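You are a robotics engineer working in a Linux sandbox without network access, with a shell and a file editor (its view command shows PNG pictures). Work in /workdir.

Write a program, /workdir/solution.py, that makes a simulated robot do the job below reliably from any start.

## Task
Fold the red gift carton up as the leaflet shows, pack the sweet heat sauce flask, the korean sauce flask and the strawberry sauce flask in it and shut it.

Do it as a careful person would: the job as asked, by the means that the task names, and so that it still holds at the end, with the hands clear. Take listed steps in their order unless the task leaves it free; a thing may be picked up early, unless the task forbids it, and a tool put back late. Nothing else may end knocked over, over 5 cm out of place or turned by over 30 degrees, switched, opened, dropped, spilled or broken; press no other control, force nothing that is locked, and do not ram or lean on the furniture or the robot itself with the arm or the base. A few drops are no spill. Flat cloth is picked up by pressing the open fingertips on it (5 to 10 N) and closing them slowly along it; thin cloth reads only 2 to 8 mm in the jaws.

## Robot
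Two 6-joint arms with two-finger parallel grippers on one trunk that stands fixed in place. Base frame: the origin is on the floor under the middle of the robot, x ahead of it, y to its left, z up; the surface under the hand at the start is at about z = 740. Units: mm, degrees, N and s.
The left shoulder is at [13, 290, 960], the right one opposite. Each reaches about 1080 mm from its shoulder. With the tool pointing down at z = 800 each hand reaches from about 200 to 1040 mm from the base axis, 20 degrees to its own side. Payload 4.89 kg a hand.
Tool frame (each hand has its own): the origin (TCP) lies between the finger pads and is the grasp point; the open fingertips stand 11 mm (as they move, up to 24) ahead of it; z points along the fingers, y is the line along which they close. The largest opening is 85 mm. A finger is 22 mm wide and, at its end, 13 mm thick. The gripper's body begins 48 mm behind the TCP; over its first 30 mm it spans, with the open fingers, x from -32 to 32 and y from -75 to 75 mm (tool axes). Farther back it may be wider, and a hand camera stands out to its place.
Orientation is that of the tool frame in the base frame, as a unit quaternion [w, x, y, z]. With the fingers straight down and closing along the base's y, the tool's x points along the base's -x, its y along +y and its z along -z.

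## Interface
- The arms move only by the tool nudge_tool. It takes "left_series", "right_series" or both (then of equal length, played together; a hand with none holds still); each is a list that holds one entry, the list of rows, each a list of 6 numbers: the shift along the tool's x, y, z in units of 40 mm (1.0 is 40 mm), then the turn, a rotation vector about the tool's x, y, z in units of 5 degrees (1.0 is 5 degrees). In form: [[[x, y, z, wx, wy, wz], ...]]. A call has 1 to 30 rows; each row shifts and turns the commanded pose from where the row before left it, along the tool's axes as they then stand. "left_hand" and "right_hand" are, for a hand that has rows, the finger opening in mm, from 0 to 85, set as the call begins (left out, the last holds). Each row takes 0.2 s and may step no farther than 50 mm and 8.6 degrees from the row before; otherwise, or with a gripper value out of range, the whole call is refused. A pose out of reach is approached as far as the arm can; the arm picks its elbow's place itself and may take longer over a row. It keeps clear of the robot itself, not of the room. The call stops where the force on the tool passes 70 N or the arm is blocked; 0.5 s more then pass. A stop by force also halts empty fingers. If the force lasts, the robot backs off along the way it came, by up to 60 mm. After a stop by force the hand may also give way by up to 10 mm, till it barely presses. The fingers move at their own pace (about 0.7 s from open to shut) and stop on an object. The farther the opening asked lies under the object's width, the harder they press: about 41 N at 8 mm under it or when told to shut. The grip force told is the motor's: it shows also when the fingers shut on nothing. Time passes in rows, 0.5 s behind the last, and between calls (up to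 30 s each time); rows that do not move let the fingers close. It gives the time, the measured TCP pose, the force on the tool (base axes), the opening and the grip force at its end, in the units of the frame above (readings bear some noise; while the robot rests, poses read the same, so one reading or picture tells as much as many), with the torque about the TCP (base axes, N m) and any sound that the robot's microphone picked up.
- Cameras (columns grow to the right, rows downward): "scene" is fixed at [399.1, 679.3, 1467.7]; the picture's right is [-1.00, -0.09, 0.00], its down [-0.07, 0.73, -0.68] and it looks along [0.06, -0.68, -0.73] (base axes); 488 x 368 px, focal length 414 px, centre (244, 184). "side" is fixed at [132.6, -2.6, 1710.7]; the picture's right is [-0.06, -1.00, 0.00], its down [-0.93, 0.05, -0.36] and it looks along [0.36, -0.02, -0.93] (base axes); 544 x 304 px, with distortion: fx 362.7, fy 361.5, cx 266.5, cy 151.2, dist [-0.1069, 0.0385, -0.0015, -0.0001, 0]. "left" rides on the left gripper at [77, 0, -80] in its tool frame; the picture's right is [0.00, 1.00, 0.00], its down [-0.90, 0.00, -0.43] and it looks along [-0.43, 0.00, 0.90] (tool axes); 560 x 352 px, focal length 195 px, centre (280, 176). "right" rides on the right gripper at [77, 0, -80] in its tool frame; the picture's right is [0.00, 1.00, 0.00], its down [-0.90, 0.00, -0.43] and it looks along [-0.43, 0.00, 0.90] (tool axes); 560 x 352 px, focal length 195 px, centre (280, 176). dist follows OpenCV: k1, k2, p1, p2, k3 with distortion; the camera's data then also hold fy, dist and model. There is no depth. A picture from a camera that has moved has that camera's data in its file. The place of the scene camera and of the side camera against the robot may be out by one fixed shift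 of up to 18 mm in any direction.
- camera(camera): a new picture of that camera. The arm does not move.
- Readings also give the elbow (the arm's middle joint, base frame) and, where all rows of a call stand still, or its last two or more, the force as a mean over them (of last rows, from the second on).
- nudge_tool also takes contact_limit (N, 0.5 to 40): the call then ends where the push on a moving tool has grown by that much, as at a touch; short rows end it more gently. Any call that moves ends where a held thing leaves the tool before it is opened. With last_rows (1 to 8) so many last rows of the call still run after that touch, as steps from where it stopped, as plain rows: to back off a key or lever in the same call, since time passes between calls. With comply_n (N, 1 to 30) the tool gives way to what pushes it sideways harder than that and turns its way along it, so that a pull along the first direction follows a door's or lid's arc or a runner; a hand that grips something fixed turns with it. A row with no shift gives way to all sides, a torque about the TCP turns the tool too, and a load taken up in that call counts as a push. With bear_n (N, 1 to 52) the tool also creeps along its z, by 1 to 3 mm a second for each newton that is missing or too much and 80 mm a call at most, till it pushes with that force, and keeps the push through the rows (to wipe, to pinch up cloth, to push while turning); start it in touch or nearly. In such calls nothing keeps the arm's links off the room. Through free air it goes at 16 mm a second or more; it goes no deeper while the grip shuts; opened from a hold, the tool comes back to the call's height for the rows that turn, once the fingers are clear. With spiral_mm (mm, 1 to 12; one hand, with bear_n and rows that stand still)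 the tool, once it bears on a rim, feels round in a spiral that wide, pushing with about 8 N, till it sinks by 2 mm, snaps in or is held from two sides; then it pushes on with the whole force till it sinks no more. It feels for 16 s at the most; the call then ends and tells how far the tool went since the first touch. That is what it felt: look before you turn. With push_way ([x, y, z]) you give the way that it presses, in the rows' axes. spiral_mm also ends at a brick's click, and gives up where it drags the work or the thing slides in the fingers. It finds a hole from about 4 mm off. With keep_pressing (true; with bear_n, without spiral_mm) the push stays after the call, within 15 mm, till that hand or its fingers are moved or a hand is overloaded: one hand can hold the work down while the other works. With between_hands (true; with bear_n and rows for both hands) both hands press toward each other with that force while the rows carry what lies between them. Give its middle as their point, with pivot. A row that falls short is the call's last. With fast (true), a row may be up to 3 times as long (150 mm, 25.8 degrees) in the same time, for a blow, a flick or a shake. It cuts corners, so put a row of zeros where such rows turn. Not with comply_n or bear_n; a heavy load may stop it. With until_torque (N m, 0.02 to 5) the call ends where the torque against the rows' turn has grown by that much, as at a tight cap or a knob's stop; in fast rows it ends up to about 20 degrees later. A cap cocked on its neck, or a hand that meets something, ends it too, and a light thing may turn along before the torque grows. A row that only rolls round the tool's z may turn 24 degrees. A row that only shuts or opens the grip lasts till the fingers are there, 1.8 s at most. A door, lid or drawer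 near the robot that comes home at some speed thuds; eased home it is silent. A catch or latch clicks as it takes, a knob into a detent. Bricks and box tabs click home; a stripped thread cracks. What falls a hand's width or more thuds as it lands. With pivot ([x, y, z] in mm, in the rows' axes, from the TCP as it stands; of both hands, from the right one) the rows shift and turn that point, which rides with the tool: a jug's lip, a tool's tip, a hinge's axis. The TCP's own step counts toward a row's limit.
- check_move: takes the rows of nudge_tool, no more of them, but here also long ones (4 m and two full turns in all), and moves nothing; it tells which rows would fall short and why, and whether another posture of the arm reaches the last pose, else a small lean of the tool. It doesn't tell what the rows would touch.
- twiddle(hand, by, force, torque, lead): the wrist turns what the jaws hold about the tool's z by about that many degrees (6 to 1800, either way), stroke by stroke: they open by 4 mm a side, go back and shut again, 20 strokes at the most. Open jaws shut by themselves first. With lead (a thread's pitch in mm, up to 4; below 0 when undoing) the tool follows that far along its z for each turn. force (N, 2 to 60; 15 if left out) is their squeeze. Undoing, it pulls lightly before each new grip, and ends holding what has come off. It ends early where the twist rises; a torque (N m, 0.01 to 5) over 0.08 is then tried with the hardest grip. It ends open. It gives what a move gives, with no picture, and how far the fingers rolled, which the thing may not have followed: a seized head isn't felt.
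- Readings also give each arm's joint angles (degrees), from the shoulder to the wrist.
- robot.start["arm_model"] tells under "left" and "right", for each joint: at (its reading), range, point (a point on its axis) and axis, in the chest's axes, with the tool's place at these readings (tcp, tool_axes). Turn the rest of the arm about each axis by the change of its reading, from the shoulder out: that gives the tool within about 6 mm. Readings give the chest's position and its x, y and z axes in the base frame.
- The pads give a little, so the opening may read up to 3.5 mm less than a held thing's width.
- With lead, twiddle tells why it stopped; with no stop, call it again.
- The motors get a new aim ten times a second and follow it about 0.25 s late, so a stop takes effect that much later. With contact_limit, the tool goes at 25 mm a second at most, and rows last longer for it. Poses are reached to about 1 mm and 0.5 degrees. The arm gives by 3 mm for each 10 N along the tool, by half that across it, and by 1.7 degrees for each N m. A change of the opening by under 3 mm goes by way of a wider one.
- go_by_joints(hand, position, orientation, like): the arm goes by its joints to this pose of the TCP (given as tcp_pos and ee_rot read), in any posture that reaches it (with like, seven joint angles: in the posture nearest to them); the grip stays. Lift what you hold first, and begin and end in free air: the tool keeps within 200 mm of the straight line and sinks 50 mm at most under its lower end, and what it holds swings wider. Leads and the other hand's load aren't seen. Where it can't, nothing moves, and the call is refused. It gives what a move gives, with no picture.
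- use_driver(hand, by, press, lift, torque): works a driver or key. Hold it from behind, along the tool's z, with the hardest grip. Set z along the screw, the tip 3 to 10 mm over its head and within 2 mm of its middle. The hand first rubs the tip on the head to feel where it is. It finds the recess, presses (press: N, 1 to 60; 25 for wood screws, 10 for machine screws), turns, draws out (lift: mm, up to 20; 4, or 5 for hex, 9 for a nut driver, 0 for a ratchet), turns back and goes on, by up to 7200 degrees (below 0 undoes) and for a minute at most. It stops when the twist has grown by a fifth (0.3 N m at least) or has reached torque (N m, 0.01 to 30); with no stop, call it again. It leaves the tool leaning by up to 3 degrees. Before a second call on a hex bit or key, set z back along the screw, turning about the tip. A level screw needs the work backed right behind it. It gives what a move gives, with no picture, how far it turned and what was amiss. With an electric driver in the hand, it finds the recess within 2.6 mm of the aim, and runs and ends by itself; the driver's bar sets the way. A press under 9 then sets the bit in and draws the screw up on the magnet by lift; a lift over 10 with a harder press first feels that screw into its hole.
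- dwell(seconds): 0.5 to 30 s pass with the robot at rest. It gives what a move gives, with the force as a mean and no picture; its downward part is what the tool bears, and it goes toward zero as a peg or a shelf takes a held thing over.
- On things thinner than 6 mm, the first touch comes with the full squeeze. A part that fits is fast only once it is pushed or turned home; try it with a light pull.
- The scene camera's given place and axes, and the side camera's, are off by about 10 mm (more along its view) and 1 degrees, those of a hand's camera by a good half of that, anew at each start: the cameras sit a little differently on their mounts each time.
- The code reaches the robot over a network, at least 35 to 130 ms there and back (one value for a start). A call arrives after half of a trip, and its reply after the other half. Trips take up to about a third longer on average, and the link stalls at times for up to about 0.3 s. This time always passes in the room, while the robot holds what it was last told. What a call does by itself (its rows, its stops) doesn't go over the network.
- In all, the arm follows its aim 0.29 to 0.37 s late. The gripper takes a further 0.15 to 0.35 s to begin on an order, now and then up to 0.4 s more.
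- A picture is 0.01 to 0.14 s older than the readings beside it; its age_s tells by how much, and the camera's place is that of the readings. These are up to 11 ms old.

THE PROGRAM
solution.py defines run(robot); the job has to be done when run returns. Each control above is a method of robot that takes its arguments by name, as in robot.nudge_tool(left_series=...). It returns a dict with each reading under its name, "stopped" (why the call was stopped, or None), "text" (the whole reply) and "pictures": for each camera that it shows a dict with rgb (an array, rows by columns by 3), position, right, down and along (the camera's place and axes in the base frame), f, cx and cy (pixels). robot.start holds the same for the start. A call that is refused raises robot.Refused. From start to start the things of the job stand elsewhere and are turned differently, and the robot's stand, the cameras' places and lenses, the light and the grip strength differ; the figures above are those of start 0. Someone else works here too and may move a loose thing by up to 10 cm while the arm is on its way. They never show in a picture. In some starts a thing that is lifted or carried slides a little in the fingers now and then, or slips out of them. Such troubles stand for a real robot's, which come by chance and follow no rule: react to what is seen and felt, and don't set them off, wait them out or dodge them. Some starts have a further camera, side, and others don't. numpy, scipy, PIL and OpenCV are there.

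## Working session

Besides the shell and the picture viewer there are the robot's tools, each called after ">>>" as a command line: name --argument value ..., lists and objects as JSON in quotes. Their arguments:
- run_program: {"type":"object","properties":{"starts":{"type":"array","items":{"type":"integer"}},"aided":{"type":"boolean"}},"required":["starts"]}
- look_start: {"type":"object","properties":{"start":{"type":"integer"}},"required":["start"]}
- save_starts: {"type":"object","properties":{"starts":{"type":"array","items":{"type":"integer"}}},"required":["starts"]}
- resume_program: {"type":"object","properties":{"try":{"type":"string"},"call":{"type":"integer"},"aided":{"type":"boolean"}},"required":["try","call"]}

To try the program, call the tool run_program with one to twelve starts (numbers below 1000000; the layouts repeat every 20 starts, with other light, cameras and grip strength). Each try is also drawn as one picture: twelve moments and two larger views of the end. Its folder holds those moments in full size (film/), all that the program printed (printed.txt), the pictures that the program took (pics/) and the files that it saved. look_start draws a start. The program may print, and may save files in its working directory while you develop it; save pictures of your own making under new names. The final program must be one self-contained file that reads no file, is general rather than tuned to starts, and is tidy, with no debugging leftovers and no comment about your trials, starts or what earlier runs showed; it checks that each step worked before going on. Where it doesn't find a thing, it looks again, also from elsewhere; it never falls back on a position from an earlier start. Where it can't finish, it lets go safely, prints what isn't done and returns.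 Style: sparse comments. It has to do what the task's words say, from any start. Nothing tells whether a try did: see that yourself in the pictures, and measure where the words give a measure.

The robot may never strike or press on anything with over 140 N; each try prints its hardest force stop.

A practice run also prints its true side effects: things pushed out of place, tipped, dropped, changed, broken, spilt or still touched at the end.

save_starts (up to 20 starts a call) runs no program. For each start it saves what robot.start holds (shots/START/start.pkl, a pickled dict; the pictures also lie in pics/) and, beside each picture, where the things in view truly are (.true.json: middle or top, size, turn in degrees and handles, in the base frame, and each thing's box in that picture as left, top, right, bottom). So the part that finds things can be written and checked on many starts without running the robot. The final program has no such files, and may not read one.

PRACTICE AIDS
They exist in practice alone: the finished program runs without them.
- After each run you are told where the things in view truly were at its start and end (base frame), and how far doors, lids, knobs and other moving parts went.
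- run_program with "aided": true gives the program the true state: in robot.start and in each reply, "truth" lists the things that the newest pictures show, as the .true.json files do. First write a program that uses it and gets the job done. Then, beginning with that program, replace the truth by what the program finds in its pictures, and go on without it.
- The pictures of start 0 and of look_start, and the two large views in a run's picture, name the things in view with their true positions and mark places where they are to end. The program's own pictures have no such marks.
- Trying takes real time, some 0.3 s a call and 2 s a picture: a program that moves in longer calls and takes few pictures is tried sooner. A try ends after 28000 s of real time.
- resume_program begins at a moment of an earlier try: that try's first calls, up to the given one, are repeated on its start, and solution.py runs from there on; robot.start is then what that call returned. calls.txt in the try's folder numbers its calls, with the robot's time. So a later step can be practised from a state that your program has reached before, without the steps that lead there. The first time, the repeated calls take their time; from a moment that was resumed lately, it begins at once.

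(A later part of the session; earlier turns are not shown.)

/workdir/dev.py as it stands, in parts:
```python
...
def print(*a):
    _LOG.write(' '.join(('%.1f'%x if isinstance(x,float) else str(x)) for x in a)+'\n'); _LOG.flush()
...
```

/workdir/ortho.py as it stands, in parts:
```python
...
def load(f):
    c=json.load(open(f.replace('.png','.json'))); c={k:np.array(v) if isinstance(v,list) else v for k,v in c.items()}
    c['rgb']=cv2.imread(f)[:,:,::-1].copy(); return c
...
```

View /workdir/v/a.png

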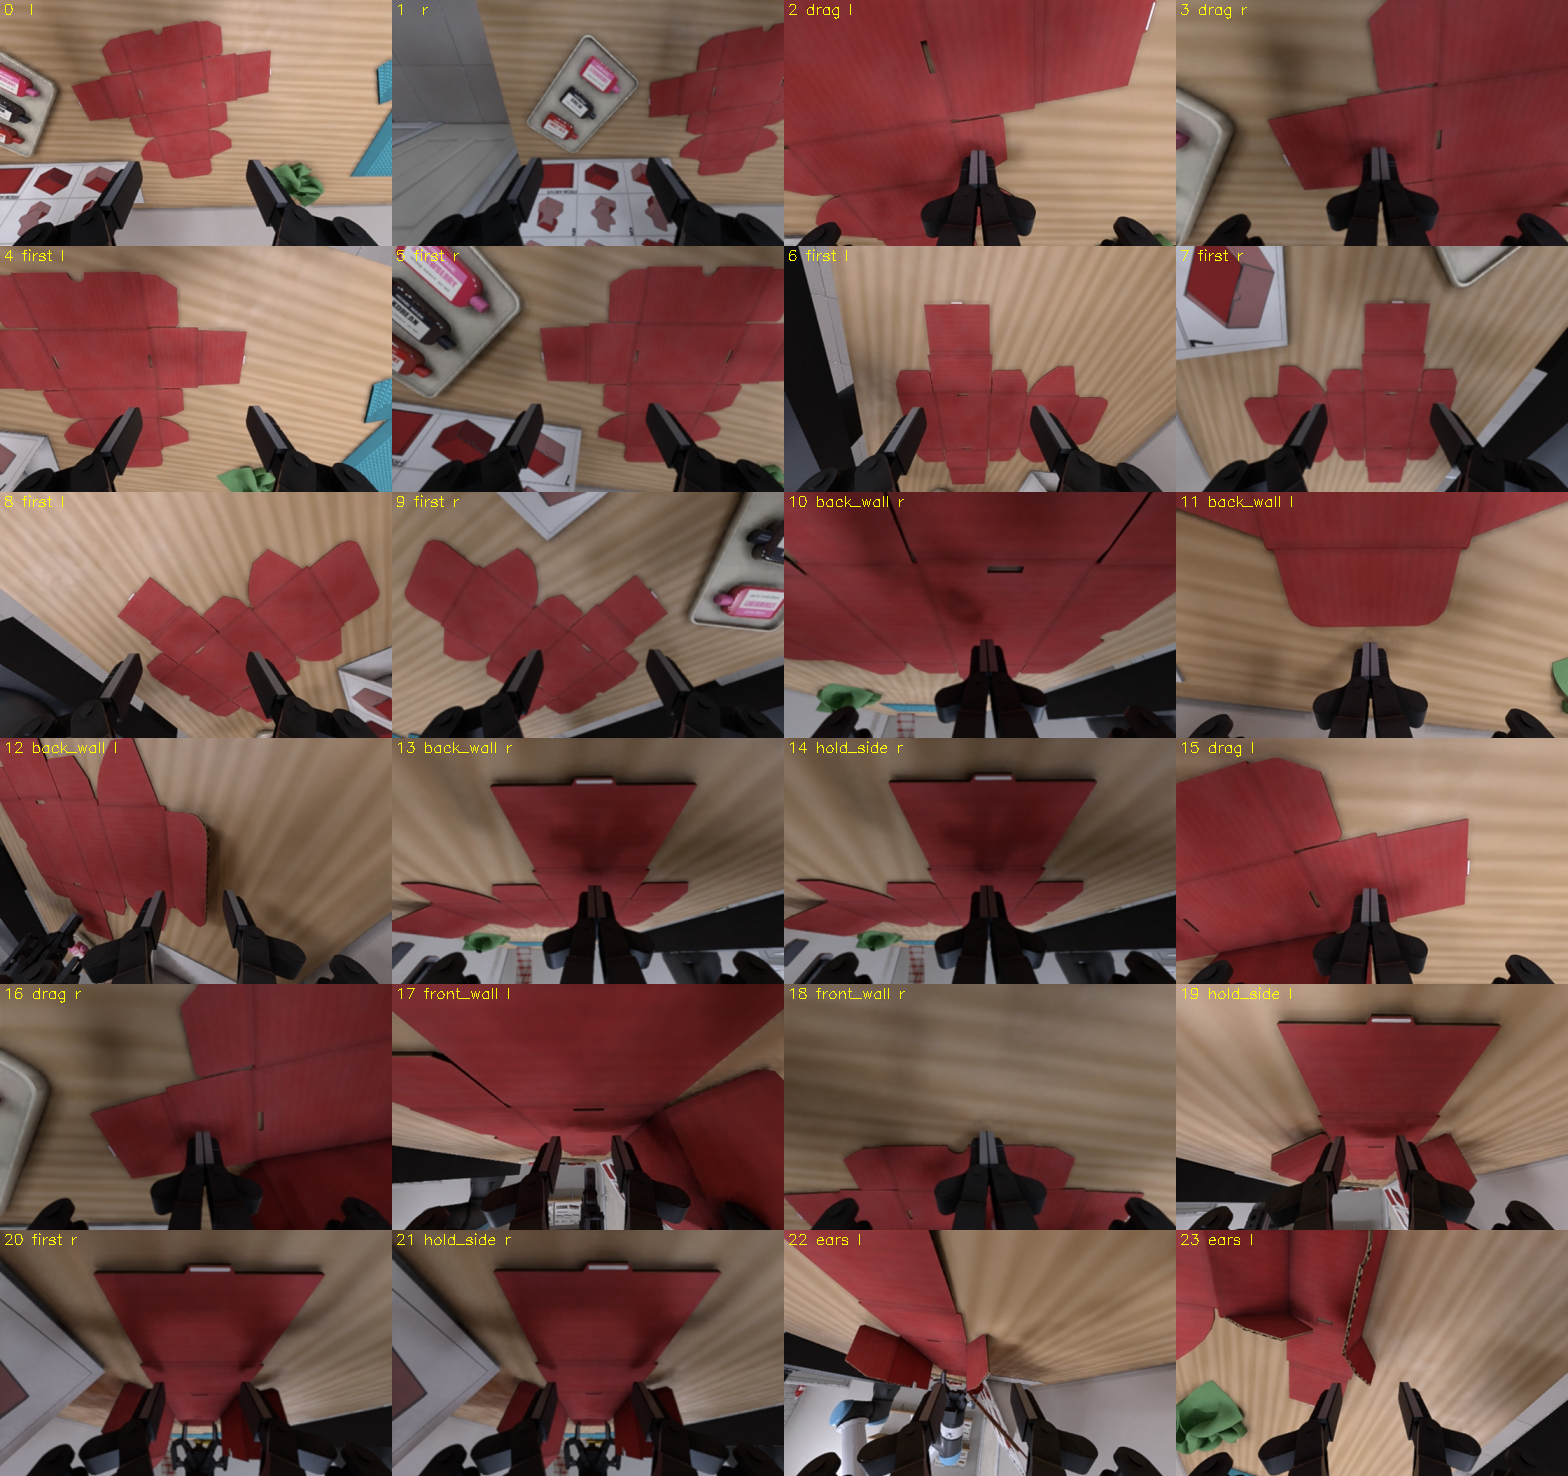

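View /workdir/v/b.png

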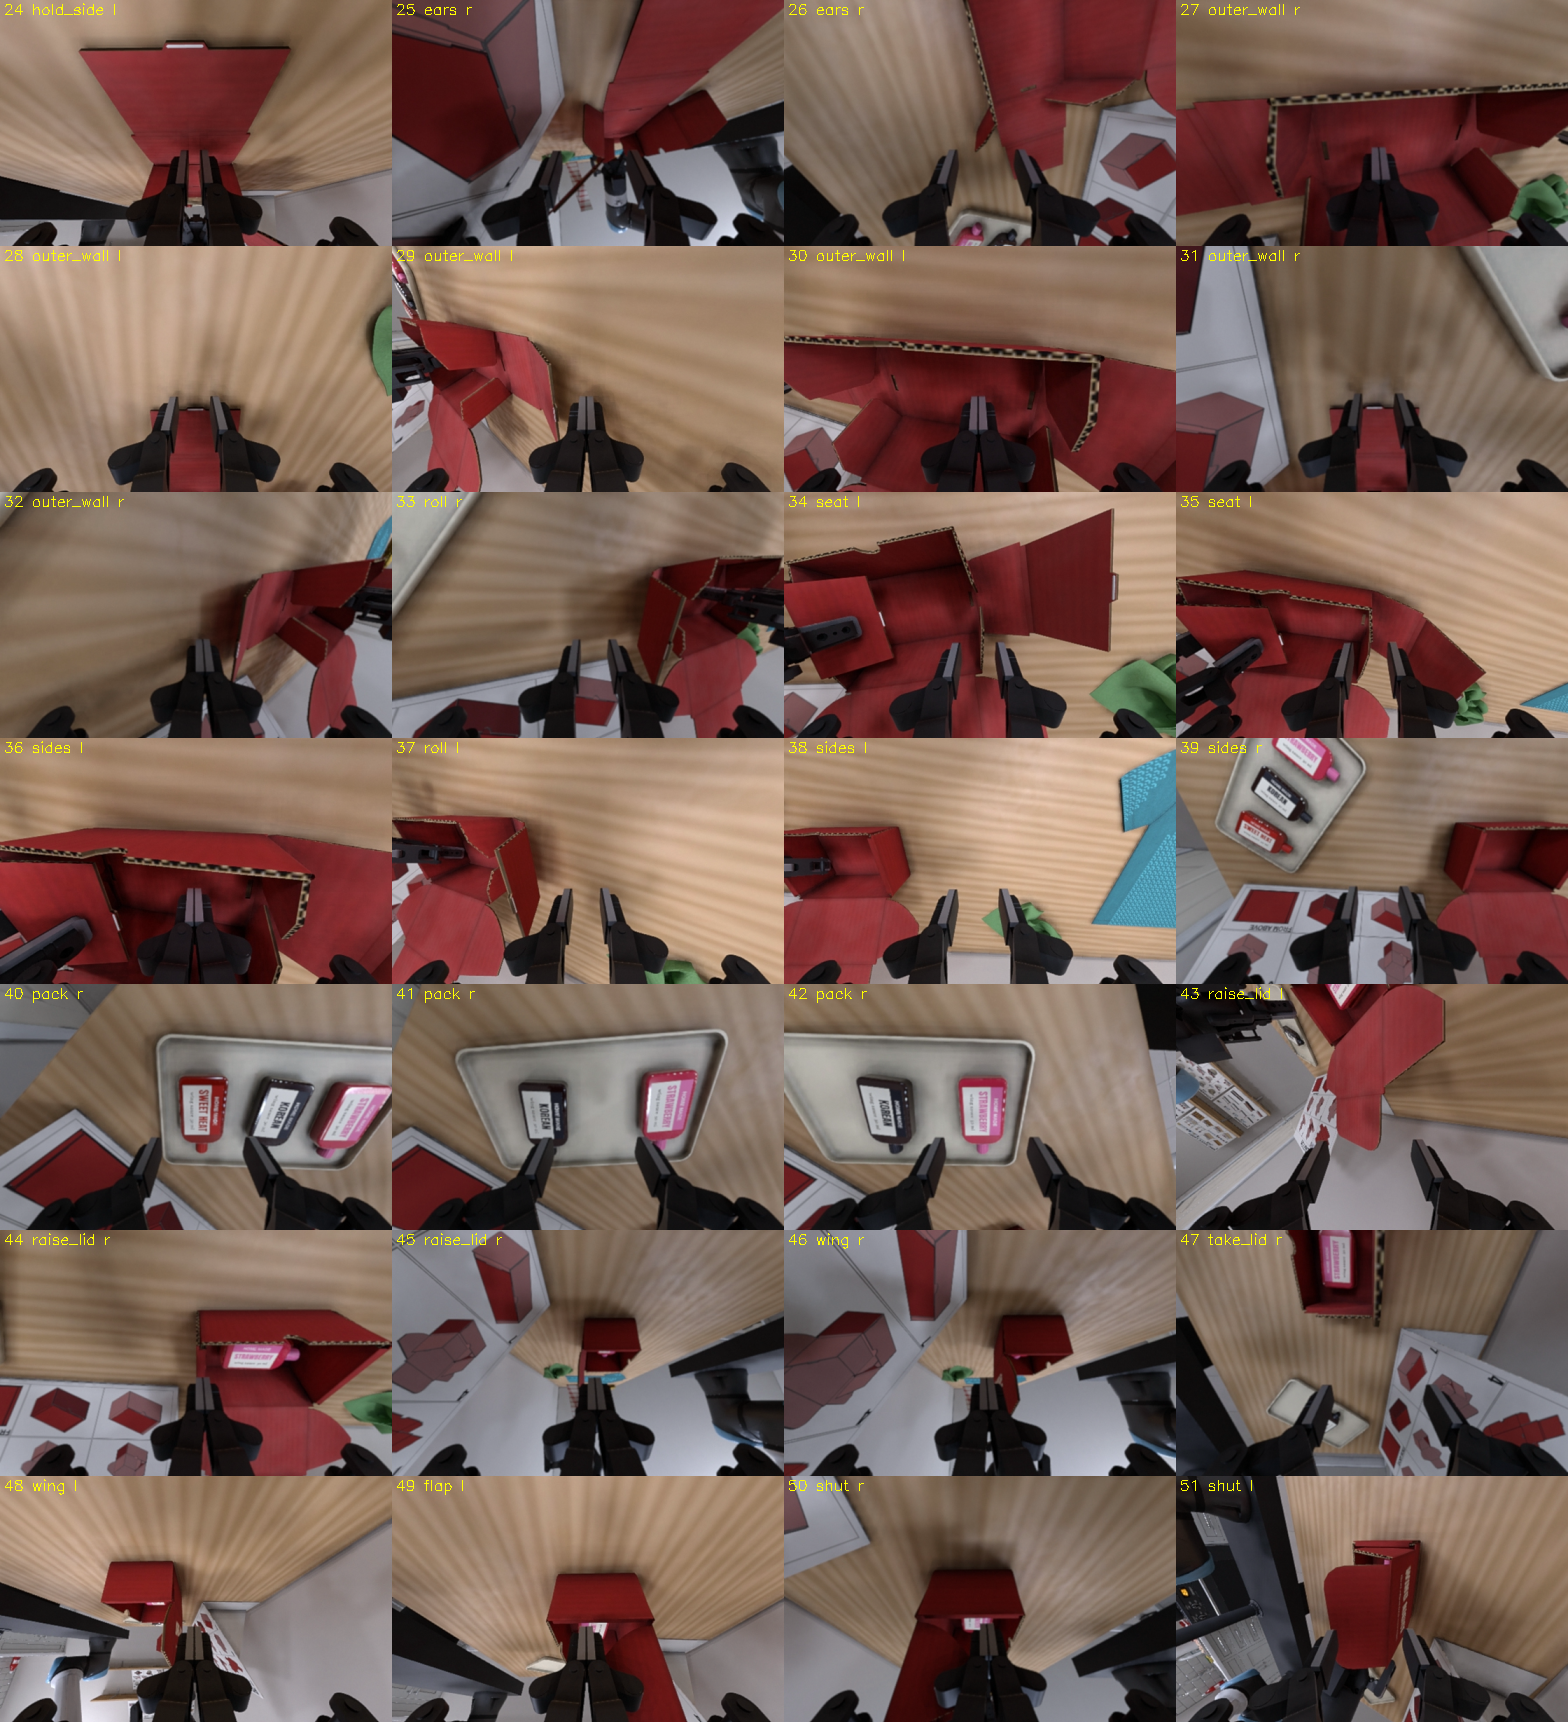

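```bash
cd /workdir && python3 - <<'E'
import pickle,cv2,numpy as np
ims=[]
for n in range(20):
    S=pickle.load(open(f'shots/{n}/start.pkl','rb')); P=S['pictures']
    row=[]
    for c in('right','left'):
        im=cv2.resize(P[c]['rgb'][...,::-1],None,fx=.45,fy=.45,interpolation=cv2.INTER_AREA); cv2.putText(im,str(n),(3,14),0,0.5,(0,255,255),1); row.append(im)
    ims.append(np.hstack(row))
    a=cv2.blur(P['left']['rgb'],(3,3)).reshape(-1,3).astype(float)+1; u=np.log(a[:,0]/a[:,1]); v=np.log(a[:,1]/a[:,2]); br=a[:,0]>50
    red=br&(u>.65); wood=br&(u>.1)&(u<.5)&(v>.12)
    print(n,list(P),'red u',np.percentile(u[red],[2,50,98]).round(2),'v',np.percentile(v[red],[2,50,98]).round(2),'wood u',np.percentile(u[wood],[1,50,99]).round(2),'v',np.percentile(v[wood],[1,50,99]).round(2),np.percentile(a[wood,0],[1,50]).round(), round(P['left']['f'],1))
cv2.imwrite('v/a.png',np.vstack([np.hstack(ims[i:i+3]+[ims[0]*0]*(3-len(ims[i:i+3]))) for i in range(0,20,3)]))
print({k:v for k,v in P['left'].items() if k!='rgb'})
E
```

```text
0 ['scene', 'right', 'left', 'side'] red u [0.73 1.01 1.46] v [-0.14  0.02  0.17] wood u [0.11 0.2  0.36] v [0.14 0.26 0.42] [ 63. 138.] 194.6
1 ['scene', 'right', 'left', 'side'] red u [0.8  1.11 1.27] v [0.03 0.07 0.2 ] wood u [0.15 0.22 0.3 ] v [0.17 0.28 0.41] [ 95. 142.] 194.6
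2 ['scene', 'right', 'left', 'side'] red u [0.77 1.09 1.51] v [-0.06  0.04  0.24] wood u [0.12 0.23 0.37] v [0.13 0.26 0.44] [ 67. 142.] 194.6
3 ['scene', 'right', 'left', 'side'] red u [0.75 1.11 1.46] v [-0.19  0.08  0.22] wood u [0.17 0.31 0.42] v [0.14 0.3  0.43] [ 81. 161.] 194.6
4 ['scene', 'right', 'left', 'side'] red u [0.88 1.09 1.24] v [0.   0.05 0.14] wood u [0.17 0.21 0.36] v [0.17 0.27 0.41] [ 77. 143.] 194.6
5 ['scene', 'right', 'left', 'side'] red u [0.76 1.09 1.63] v [-0.33  0.05  0.19] wood u [0.14 0.21 0.32] v [0.17 0.29 0.47] [ 58. 116.] 194.6
6 ['scene', 'right', 'left', 'side'] red u [0.74 0.99 1.31] v [-0.07 -0.02  0.11] wood u [0.11 0.15 0.29] v [0.13 0.22 0.34] [ 77. 143.] 194.6
7 ['scene', 'right', 'left', 'side'] red u [0.79 0.96 1.31] v [-0.09 -0.05  0.04] wood u [0.13 0.17 0.26] v [0.13 0.2  0.31] [ 77. 154.] 194.6
8 ['scene', 'right', 'left', 'side'] red u [0.74 1.01 1.42] v [0.   0.03 0.2 ] wood u [0.14 0.19 0.32] v [0.16 0.26 0.41] [ 70. 148.] 194.6
9 ['scene', 'right', 'left', 'side'] red u [0.75 0.96 1.27] v [-0.04  0.04  0.14] wood u [0.14 0.19 0.31] v [0.16 0.26 0.37] [ 81. 167.] 194.6
10 ['scene', 'right', 'left', 'side'] red u [0.77 1.01 1.49] v [0.05 0.1  0.31] wood u [0.1  0.24 0.39] v [0.14 0.31 0.53] [ 67. 156.] 194.6
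11 ['scene', 'right', 'left', 'side'] red u [0.74 0.98 1.37] v [-0.08  0.06  0.21] wood u [0.12 0.19 0.32] v [0.16 0.28 0.44] [ 69. 144.] 194.6
12 ['scene', 'right', 'left', 'side'] red u [0.79 1.02 1.44] v [0.   0.03 0.22] wood u [0.14 0.19 0.33] v [0.15 0.27 0.42] [ 69. 151.] 194.6
13 ['scene', 'right', 'left', 'side'] red u [0.79 0.96 1.12] v [0.03 0.07 0.15] wood u [0.13 0.18 0.35] v [0.16 0.26 0.36] [105. 202.] 194.6
14 ['scene', 'right', 'left', 'side'] red u [0.79 1.02 1.34] v [-0.15 -0.08  0.  ] wood u [0.1  0.13 0.23] v [0.12 0.18 0.29] [ 61. 114.] 194.6
15 ['scene', 'right', 'left', 'side'] red u [0.8  1.07 1.39] v [0.   0.03 0.28] wood u [0.14 0.2  0.3 ] v [0.15 0.27 0.4 ] [ 76. 141.] 194.6
16 ['scene', 'right', 'left', 'side'] red u [0.74 1.1  1.55] v [0.08 0.14 0.34] wood u [0.1  0.24 0.45] v [0.13 0.31 0.52] [ 59. 150.] 194.6
17 ['scene', 'right', 'left', 'side'] red u [0.75 1.04 1.45] v [0.04 0.08 0.26] wood u [0.11 0.21 0.35] v [0.16 0.3  0.48] [ 65. 138.] 194.6
18 ['scene', 'right', 'left', 'side'] red u [0.75 0.97 1.3 ] v [-0.04  0.04  0.13] wood u [0.15 0.2  0.31] v [0.16 0.25 0.38] [ 89. 165.] 194.6
19 ['scene', 'right', 'left', 'side'] red u [0.76 1.03 1.31] v [0.   0.08 0.22] wood u [0.1  0.23 0.35] v [0.13 0.26 0.39] [ 91. 185.] 194.6
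{'position': array([ 534.8,  319.1, 1104.3]), 'right': array([ 1.0e-04,  1.0e+00, -1.6e-03]), 'down': array([9.016e-01, 6.000e-04, 4.326e-01]), 'along': array([ 0.4326, -0.0015, -0.9016]), 'f': 194.6, 'cx': 280.0, 'cy': 176.0, 'age_s': 0.03}
```

View /workdir/v/a.png

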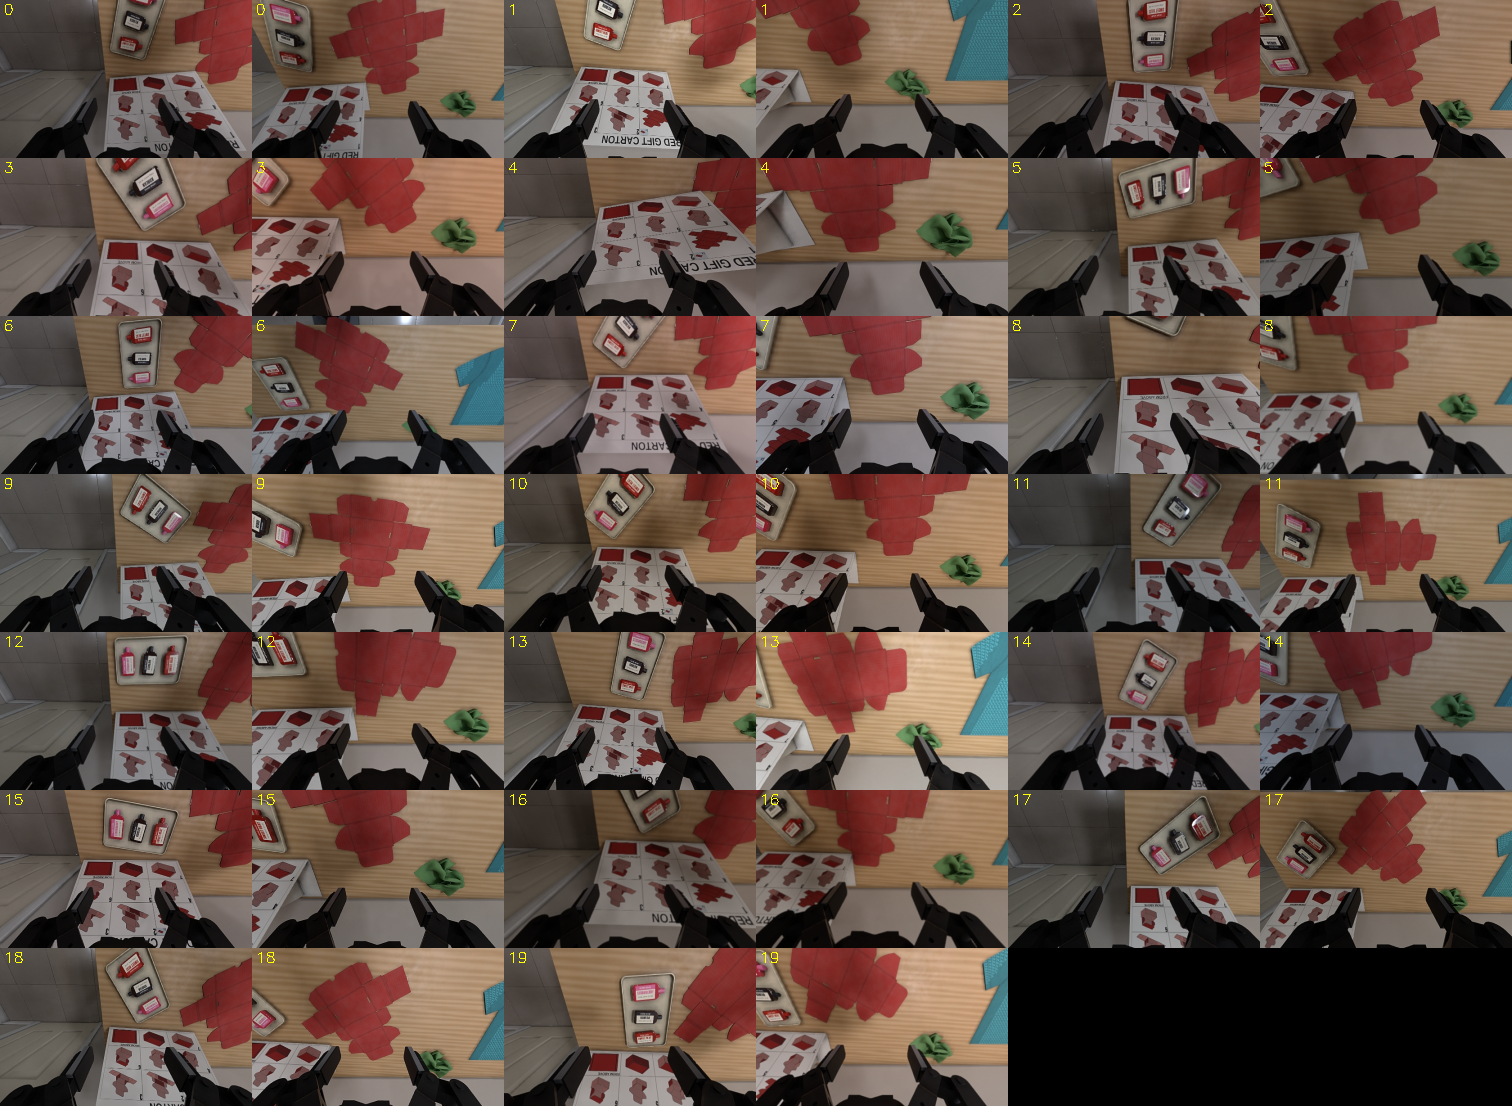

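```bash
cd /workdir; ls -la; wc -l *.py
```

```text
total 240
drwxr-xr-x  7 agent agent  4096 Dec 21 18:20 .
drwxr-xr-x 22 root  root   4096 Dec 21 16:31 ..
-rwxr-xr-x  1 agent agent    61 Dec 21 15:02 b.sh
-rw-r--r--  1 agent agent  4806 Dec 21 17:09 core.py
-rw-r--r--  1 agent agent  4510 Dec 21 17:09 dev.py
-rw-r--r--  1 agent agent  2162 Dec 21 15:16 dry.py
-rw-r--r--  1 agent agent  2317 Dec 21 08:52 e1.py
-rw-r--r--  1 agent agent  2286 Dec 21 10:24 e10.py
-rw-r--r--  1 agent agent  1756 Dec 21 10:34 e11.py
-rw-r--r--  1 agent agent  1434 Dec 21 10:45 e12.py
-rw-r--r--  1 agent agent  1659 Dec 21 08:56 e2.py
-rw-r--r--  1 agent agent  1895 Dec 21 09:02 e3.py
-rw-r--r--  1 agent agent  1676 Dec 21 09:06 e4.py
-rw-r--r--  1 agent agent  1647 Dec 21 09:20 e5.py
-rw-r--r--  1 agent agent  1445 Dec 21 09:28 e6.py
-rw-r--r--  1 agent agent  2608 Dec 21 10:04 e7.py
-rw-r--r--  1 agent agent  1338 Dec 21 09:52 e8.py
-rw-r--r--  1 agent agent  2946 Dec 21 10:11 e9.py
-rw-r--r--  1 agent agent  5406 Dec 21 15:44 feas.py
-rw-r--r--  1 agent agent  6000 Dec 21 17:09 hands.py
-rw-r--r--  1 agent agent 11926 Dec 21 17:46 job.py
-rw-r--r--  1 agent agent  3251 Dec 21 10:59 job_old.py
-rw-r--r--  1 agent agent  2201 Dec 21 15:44 kin.py
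-rwxr-xr-x  1 agent agent    51 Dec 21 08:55 last.sh
-rw-r--r--  1 agent agent  1263 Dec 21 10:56 lay.py
-rw-r--r--  1 agent agent  4538 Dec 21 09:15 lib.py
-rw-r--r--  1 agent agent   625 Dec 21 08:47 lib0.py
-rw-r--r--  1 agent agent  5992 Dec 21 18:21 lid.py
-rw-r--r--  1 agent agent     0 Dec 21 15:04 log.txt
-rwxr-xr-x  1 agent agent   237 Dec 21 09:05 logs.sh
-rw-r--r--  1 agent agent  2418 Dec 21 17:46 m.py
-rw-r--r--  1 agent agent  4672 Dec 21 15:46 mock.py
-rw-r--r--  1 agent agent   770 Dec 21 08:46 mont.py
-rw-r--r--  1 agent agent  1731 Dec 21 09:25 ortho.py
drwxr-xr-x  2 agent agent  4096 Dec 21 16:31 pics
drwxr-xr-x 94 agent agent  4096 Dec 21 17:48 runs
drwxr-xr-x 27 agent agent  4096 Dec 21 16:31 shots
-rw-r--r--  1 agent agent   268 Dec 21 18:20 sn.py
-rw-r--r--  1 agent agent 35609 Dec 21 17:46 solution.py
drwxr-xr-x  3 agent agent  4096 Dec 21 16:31 start0
-rw-r--r--  1 agent agent   177 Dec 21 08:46 tr.py
drwxr-xr-x  2 agent agent  4096 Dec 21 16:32 v
   144 core.py
    77 dev.py
    35 dry.py
    33 e1.py
    49 e10.py
    38 e11.py
    28 e12.py
    27 e2.py
    33 e3.py
    31 e4.py
    27 e5.py
    20 e6.py
    50 e7.py
    27 e8.py
    62 e9.py
    94 feas.py
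   135 hands.py
   260 job.py
    70 job_old.py
    35 kin.py
    24 lay.py
    95 lib.py
    13 lib0.py
   126 lid.py
    47 m.py
    64 mock.py
    14 mont.py
    32 ortho.py
     8 sn.py
   788 solution.py
     6 tr.py
  2492 total
```

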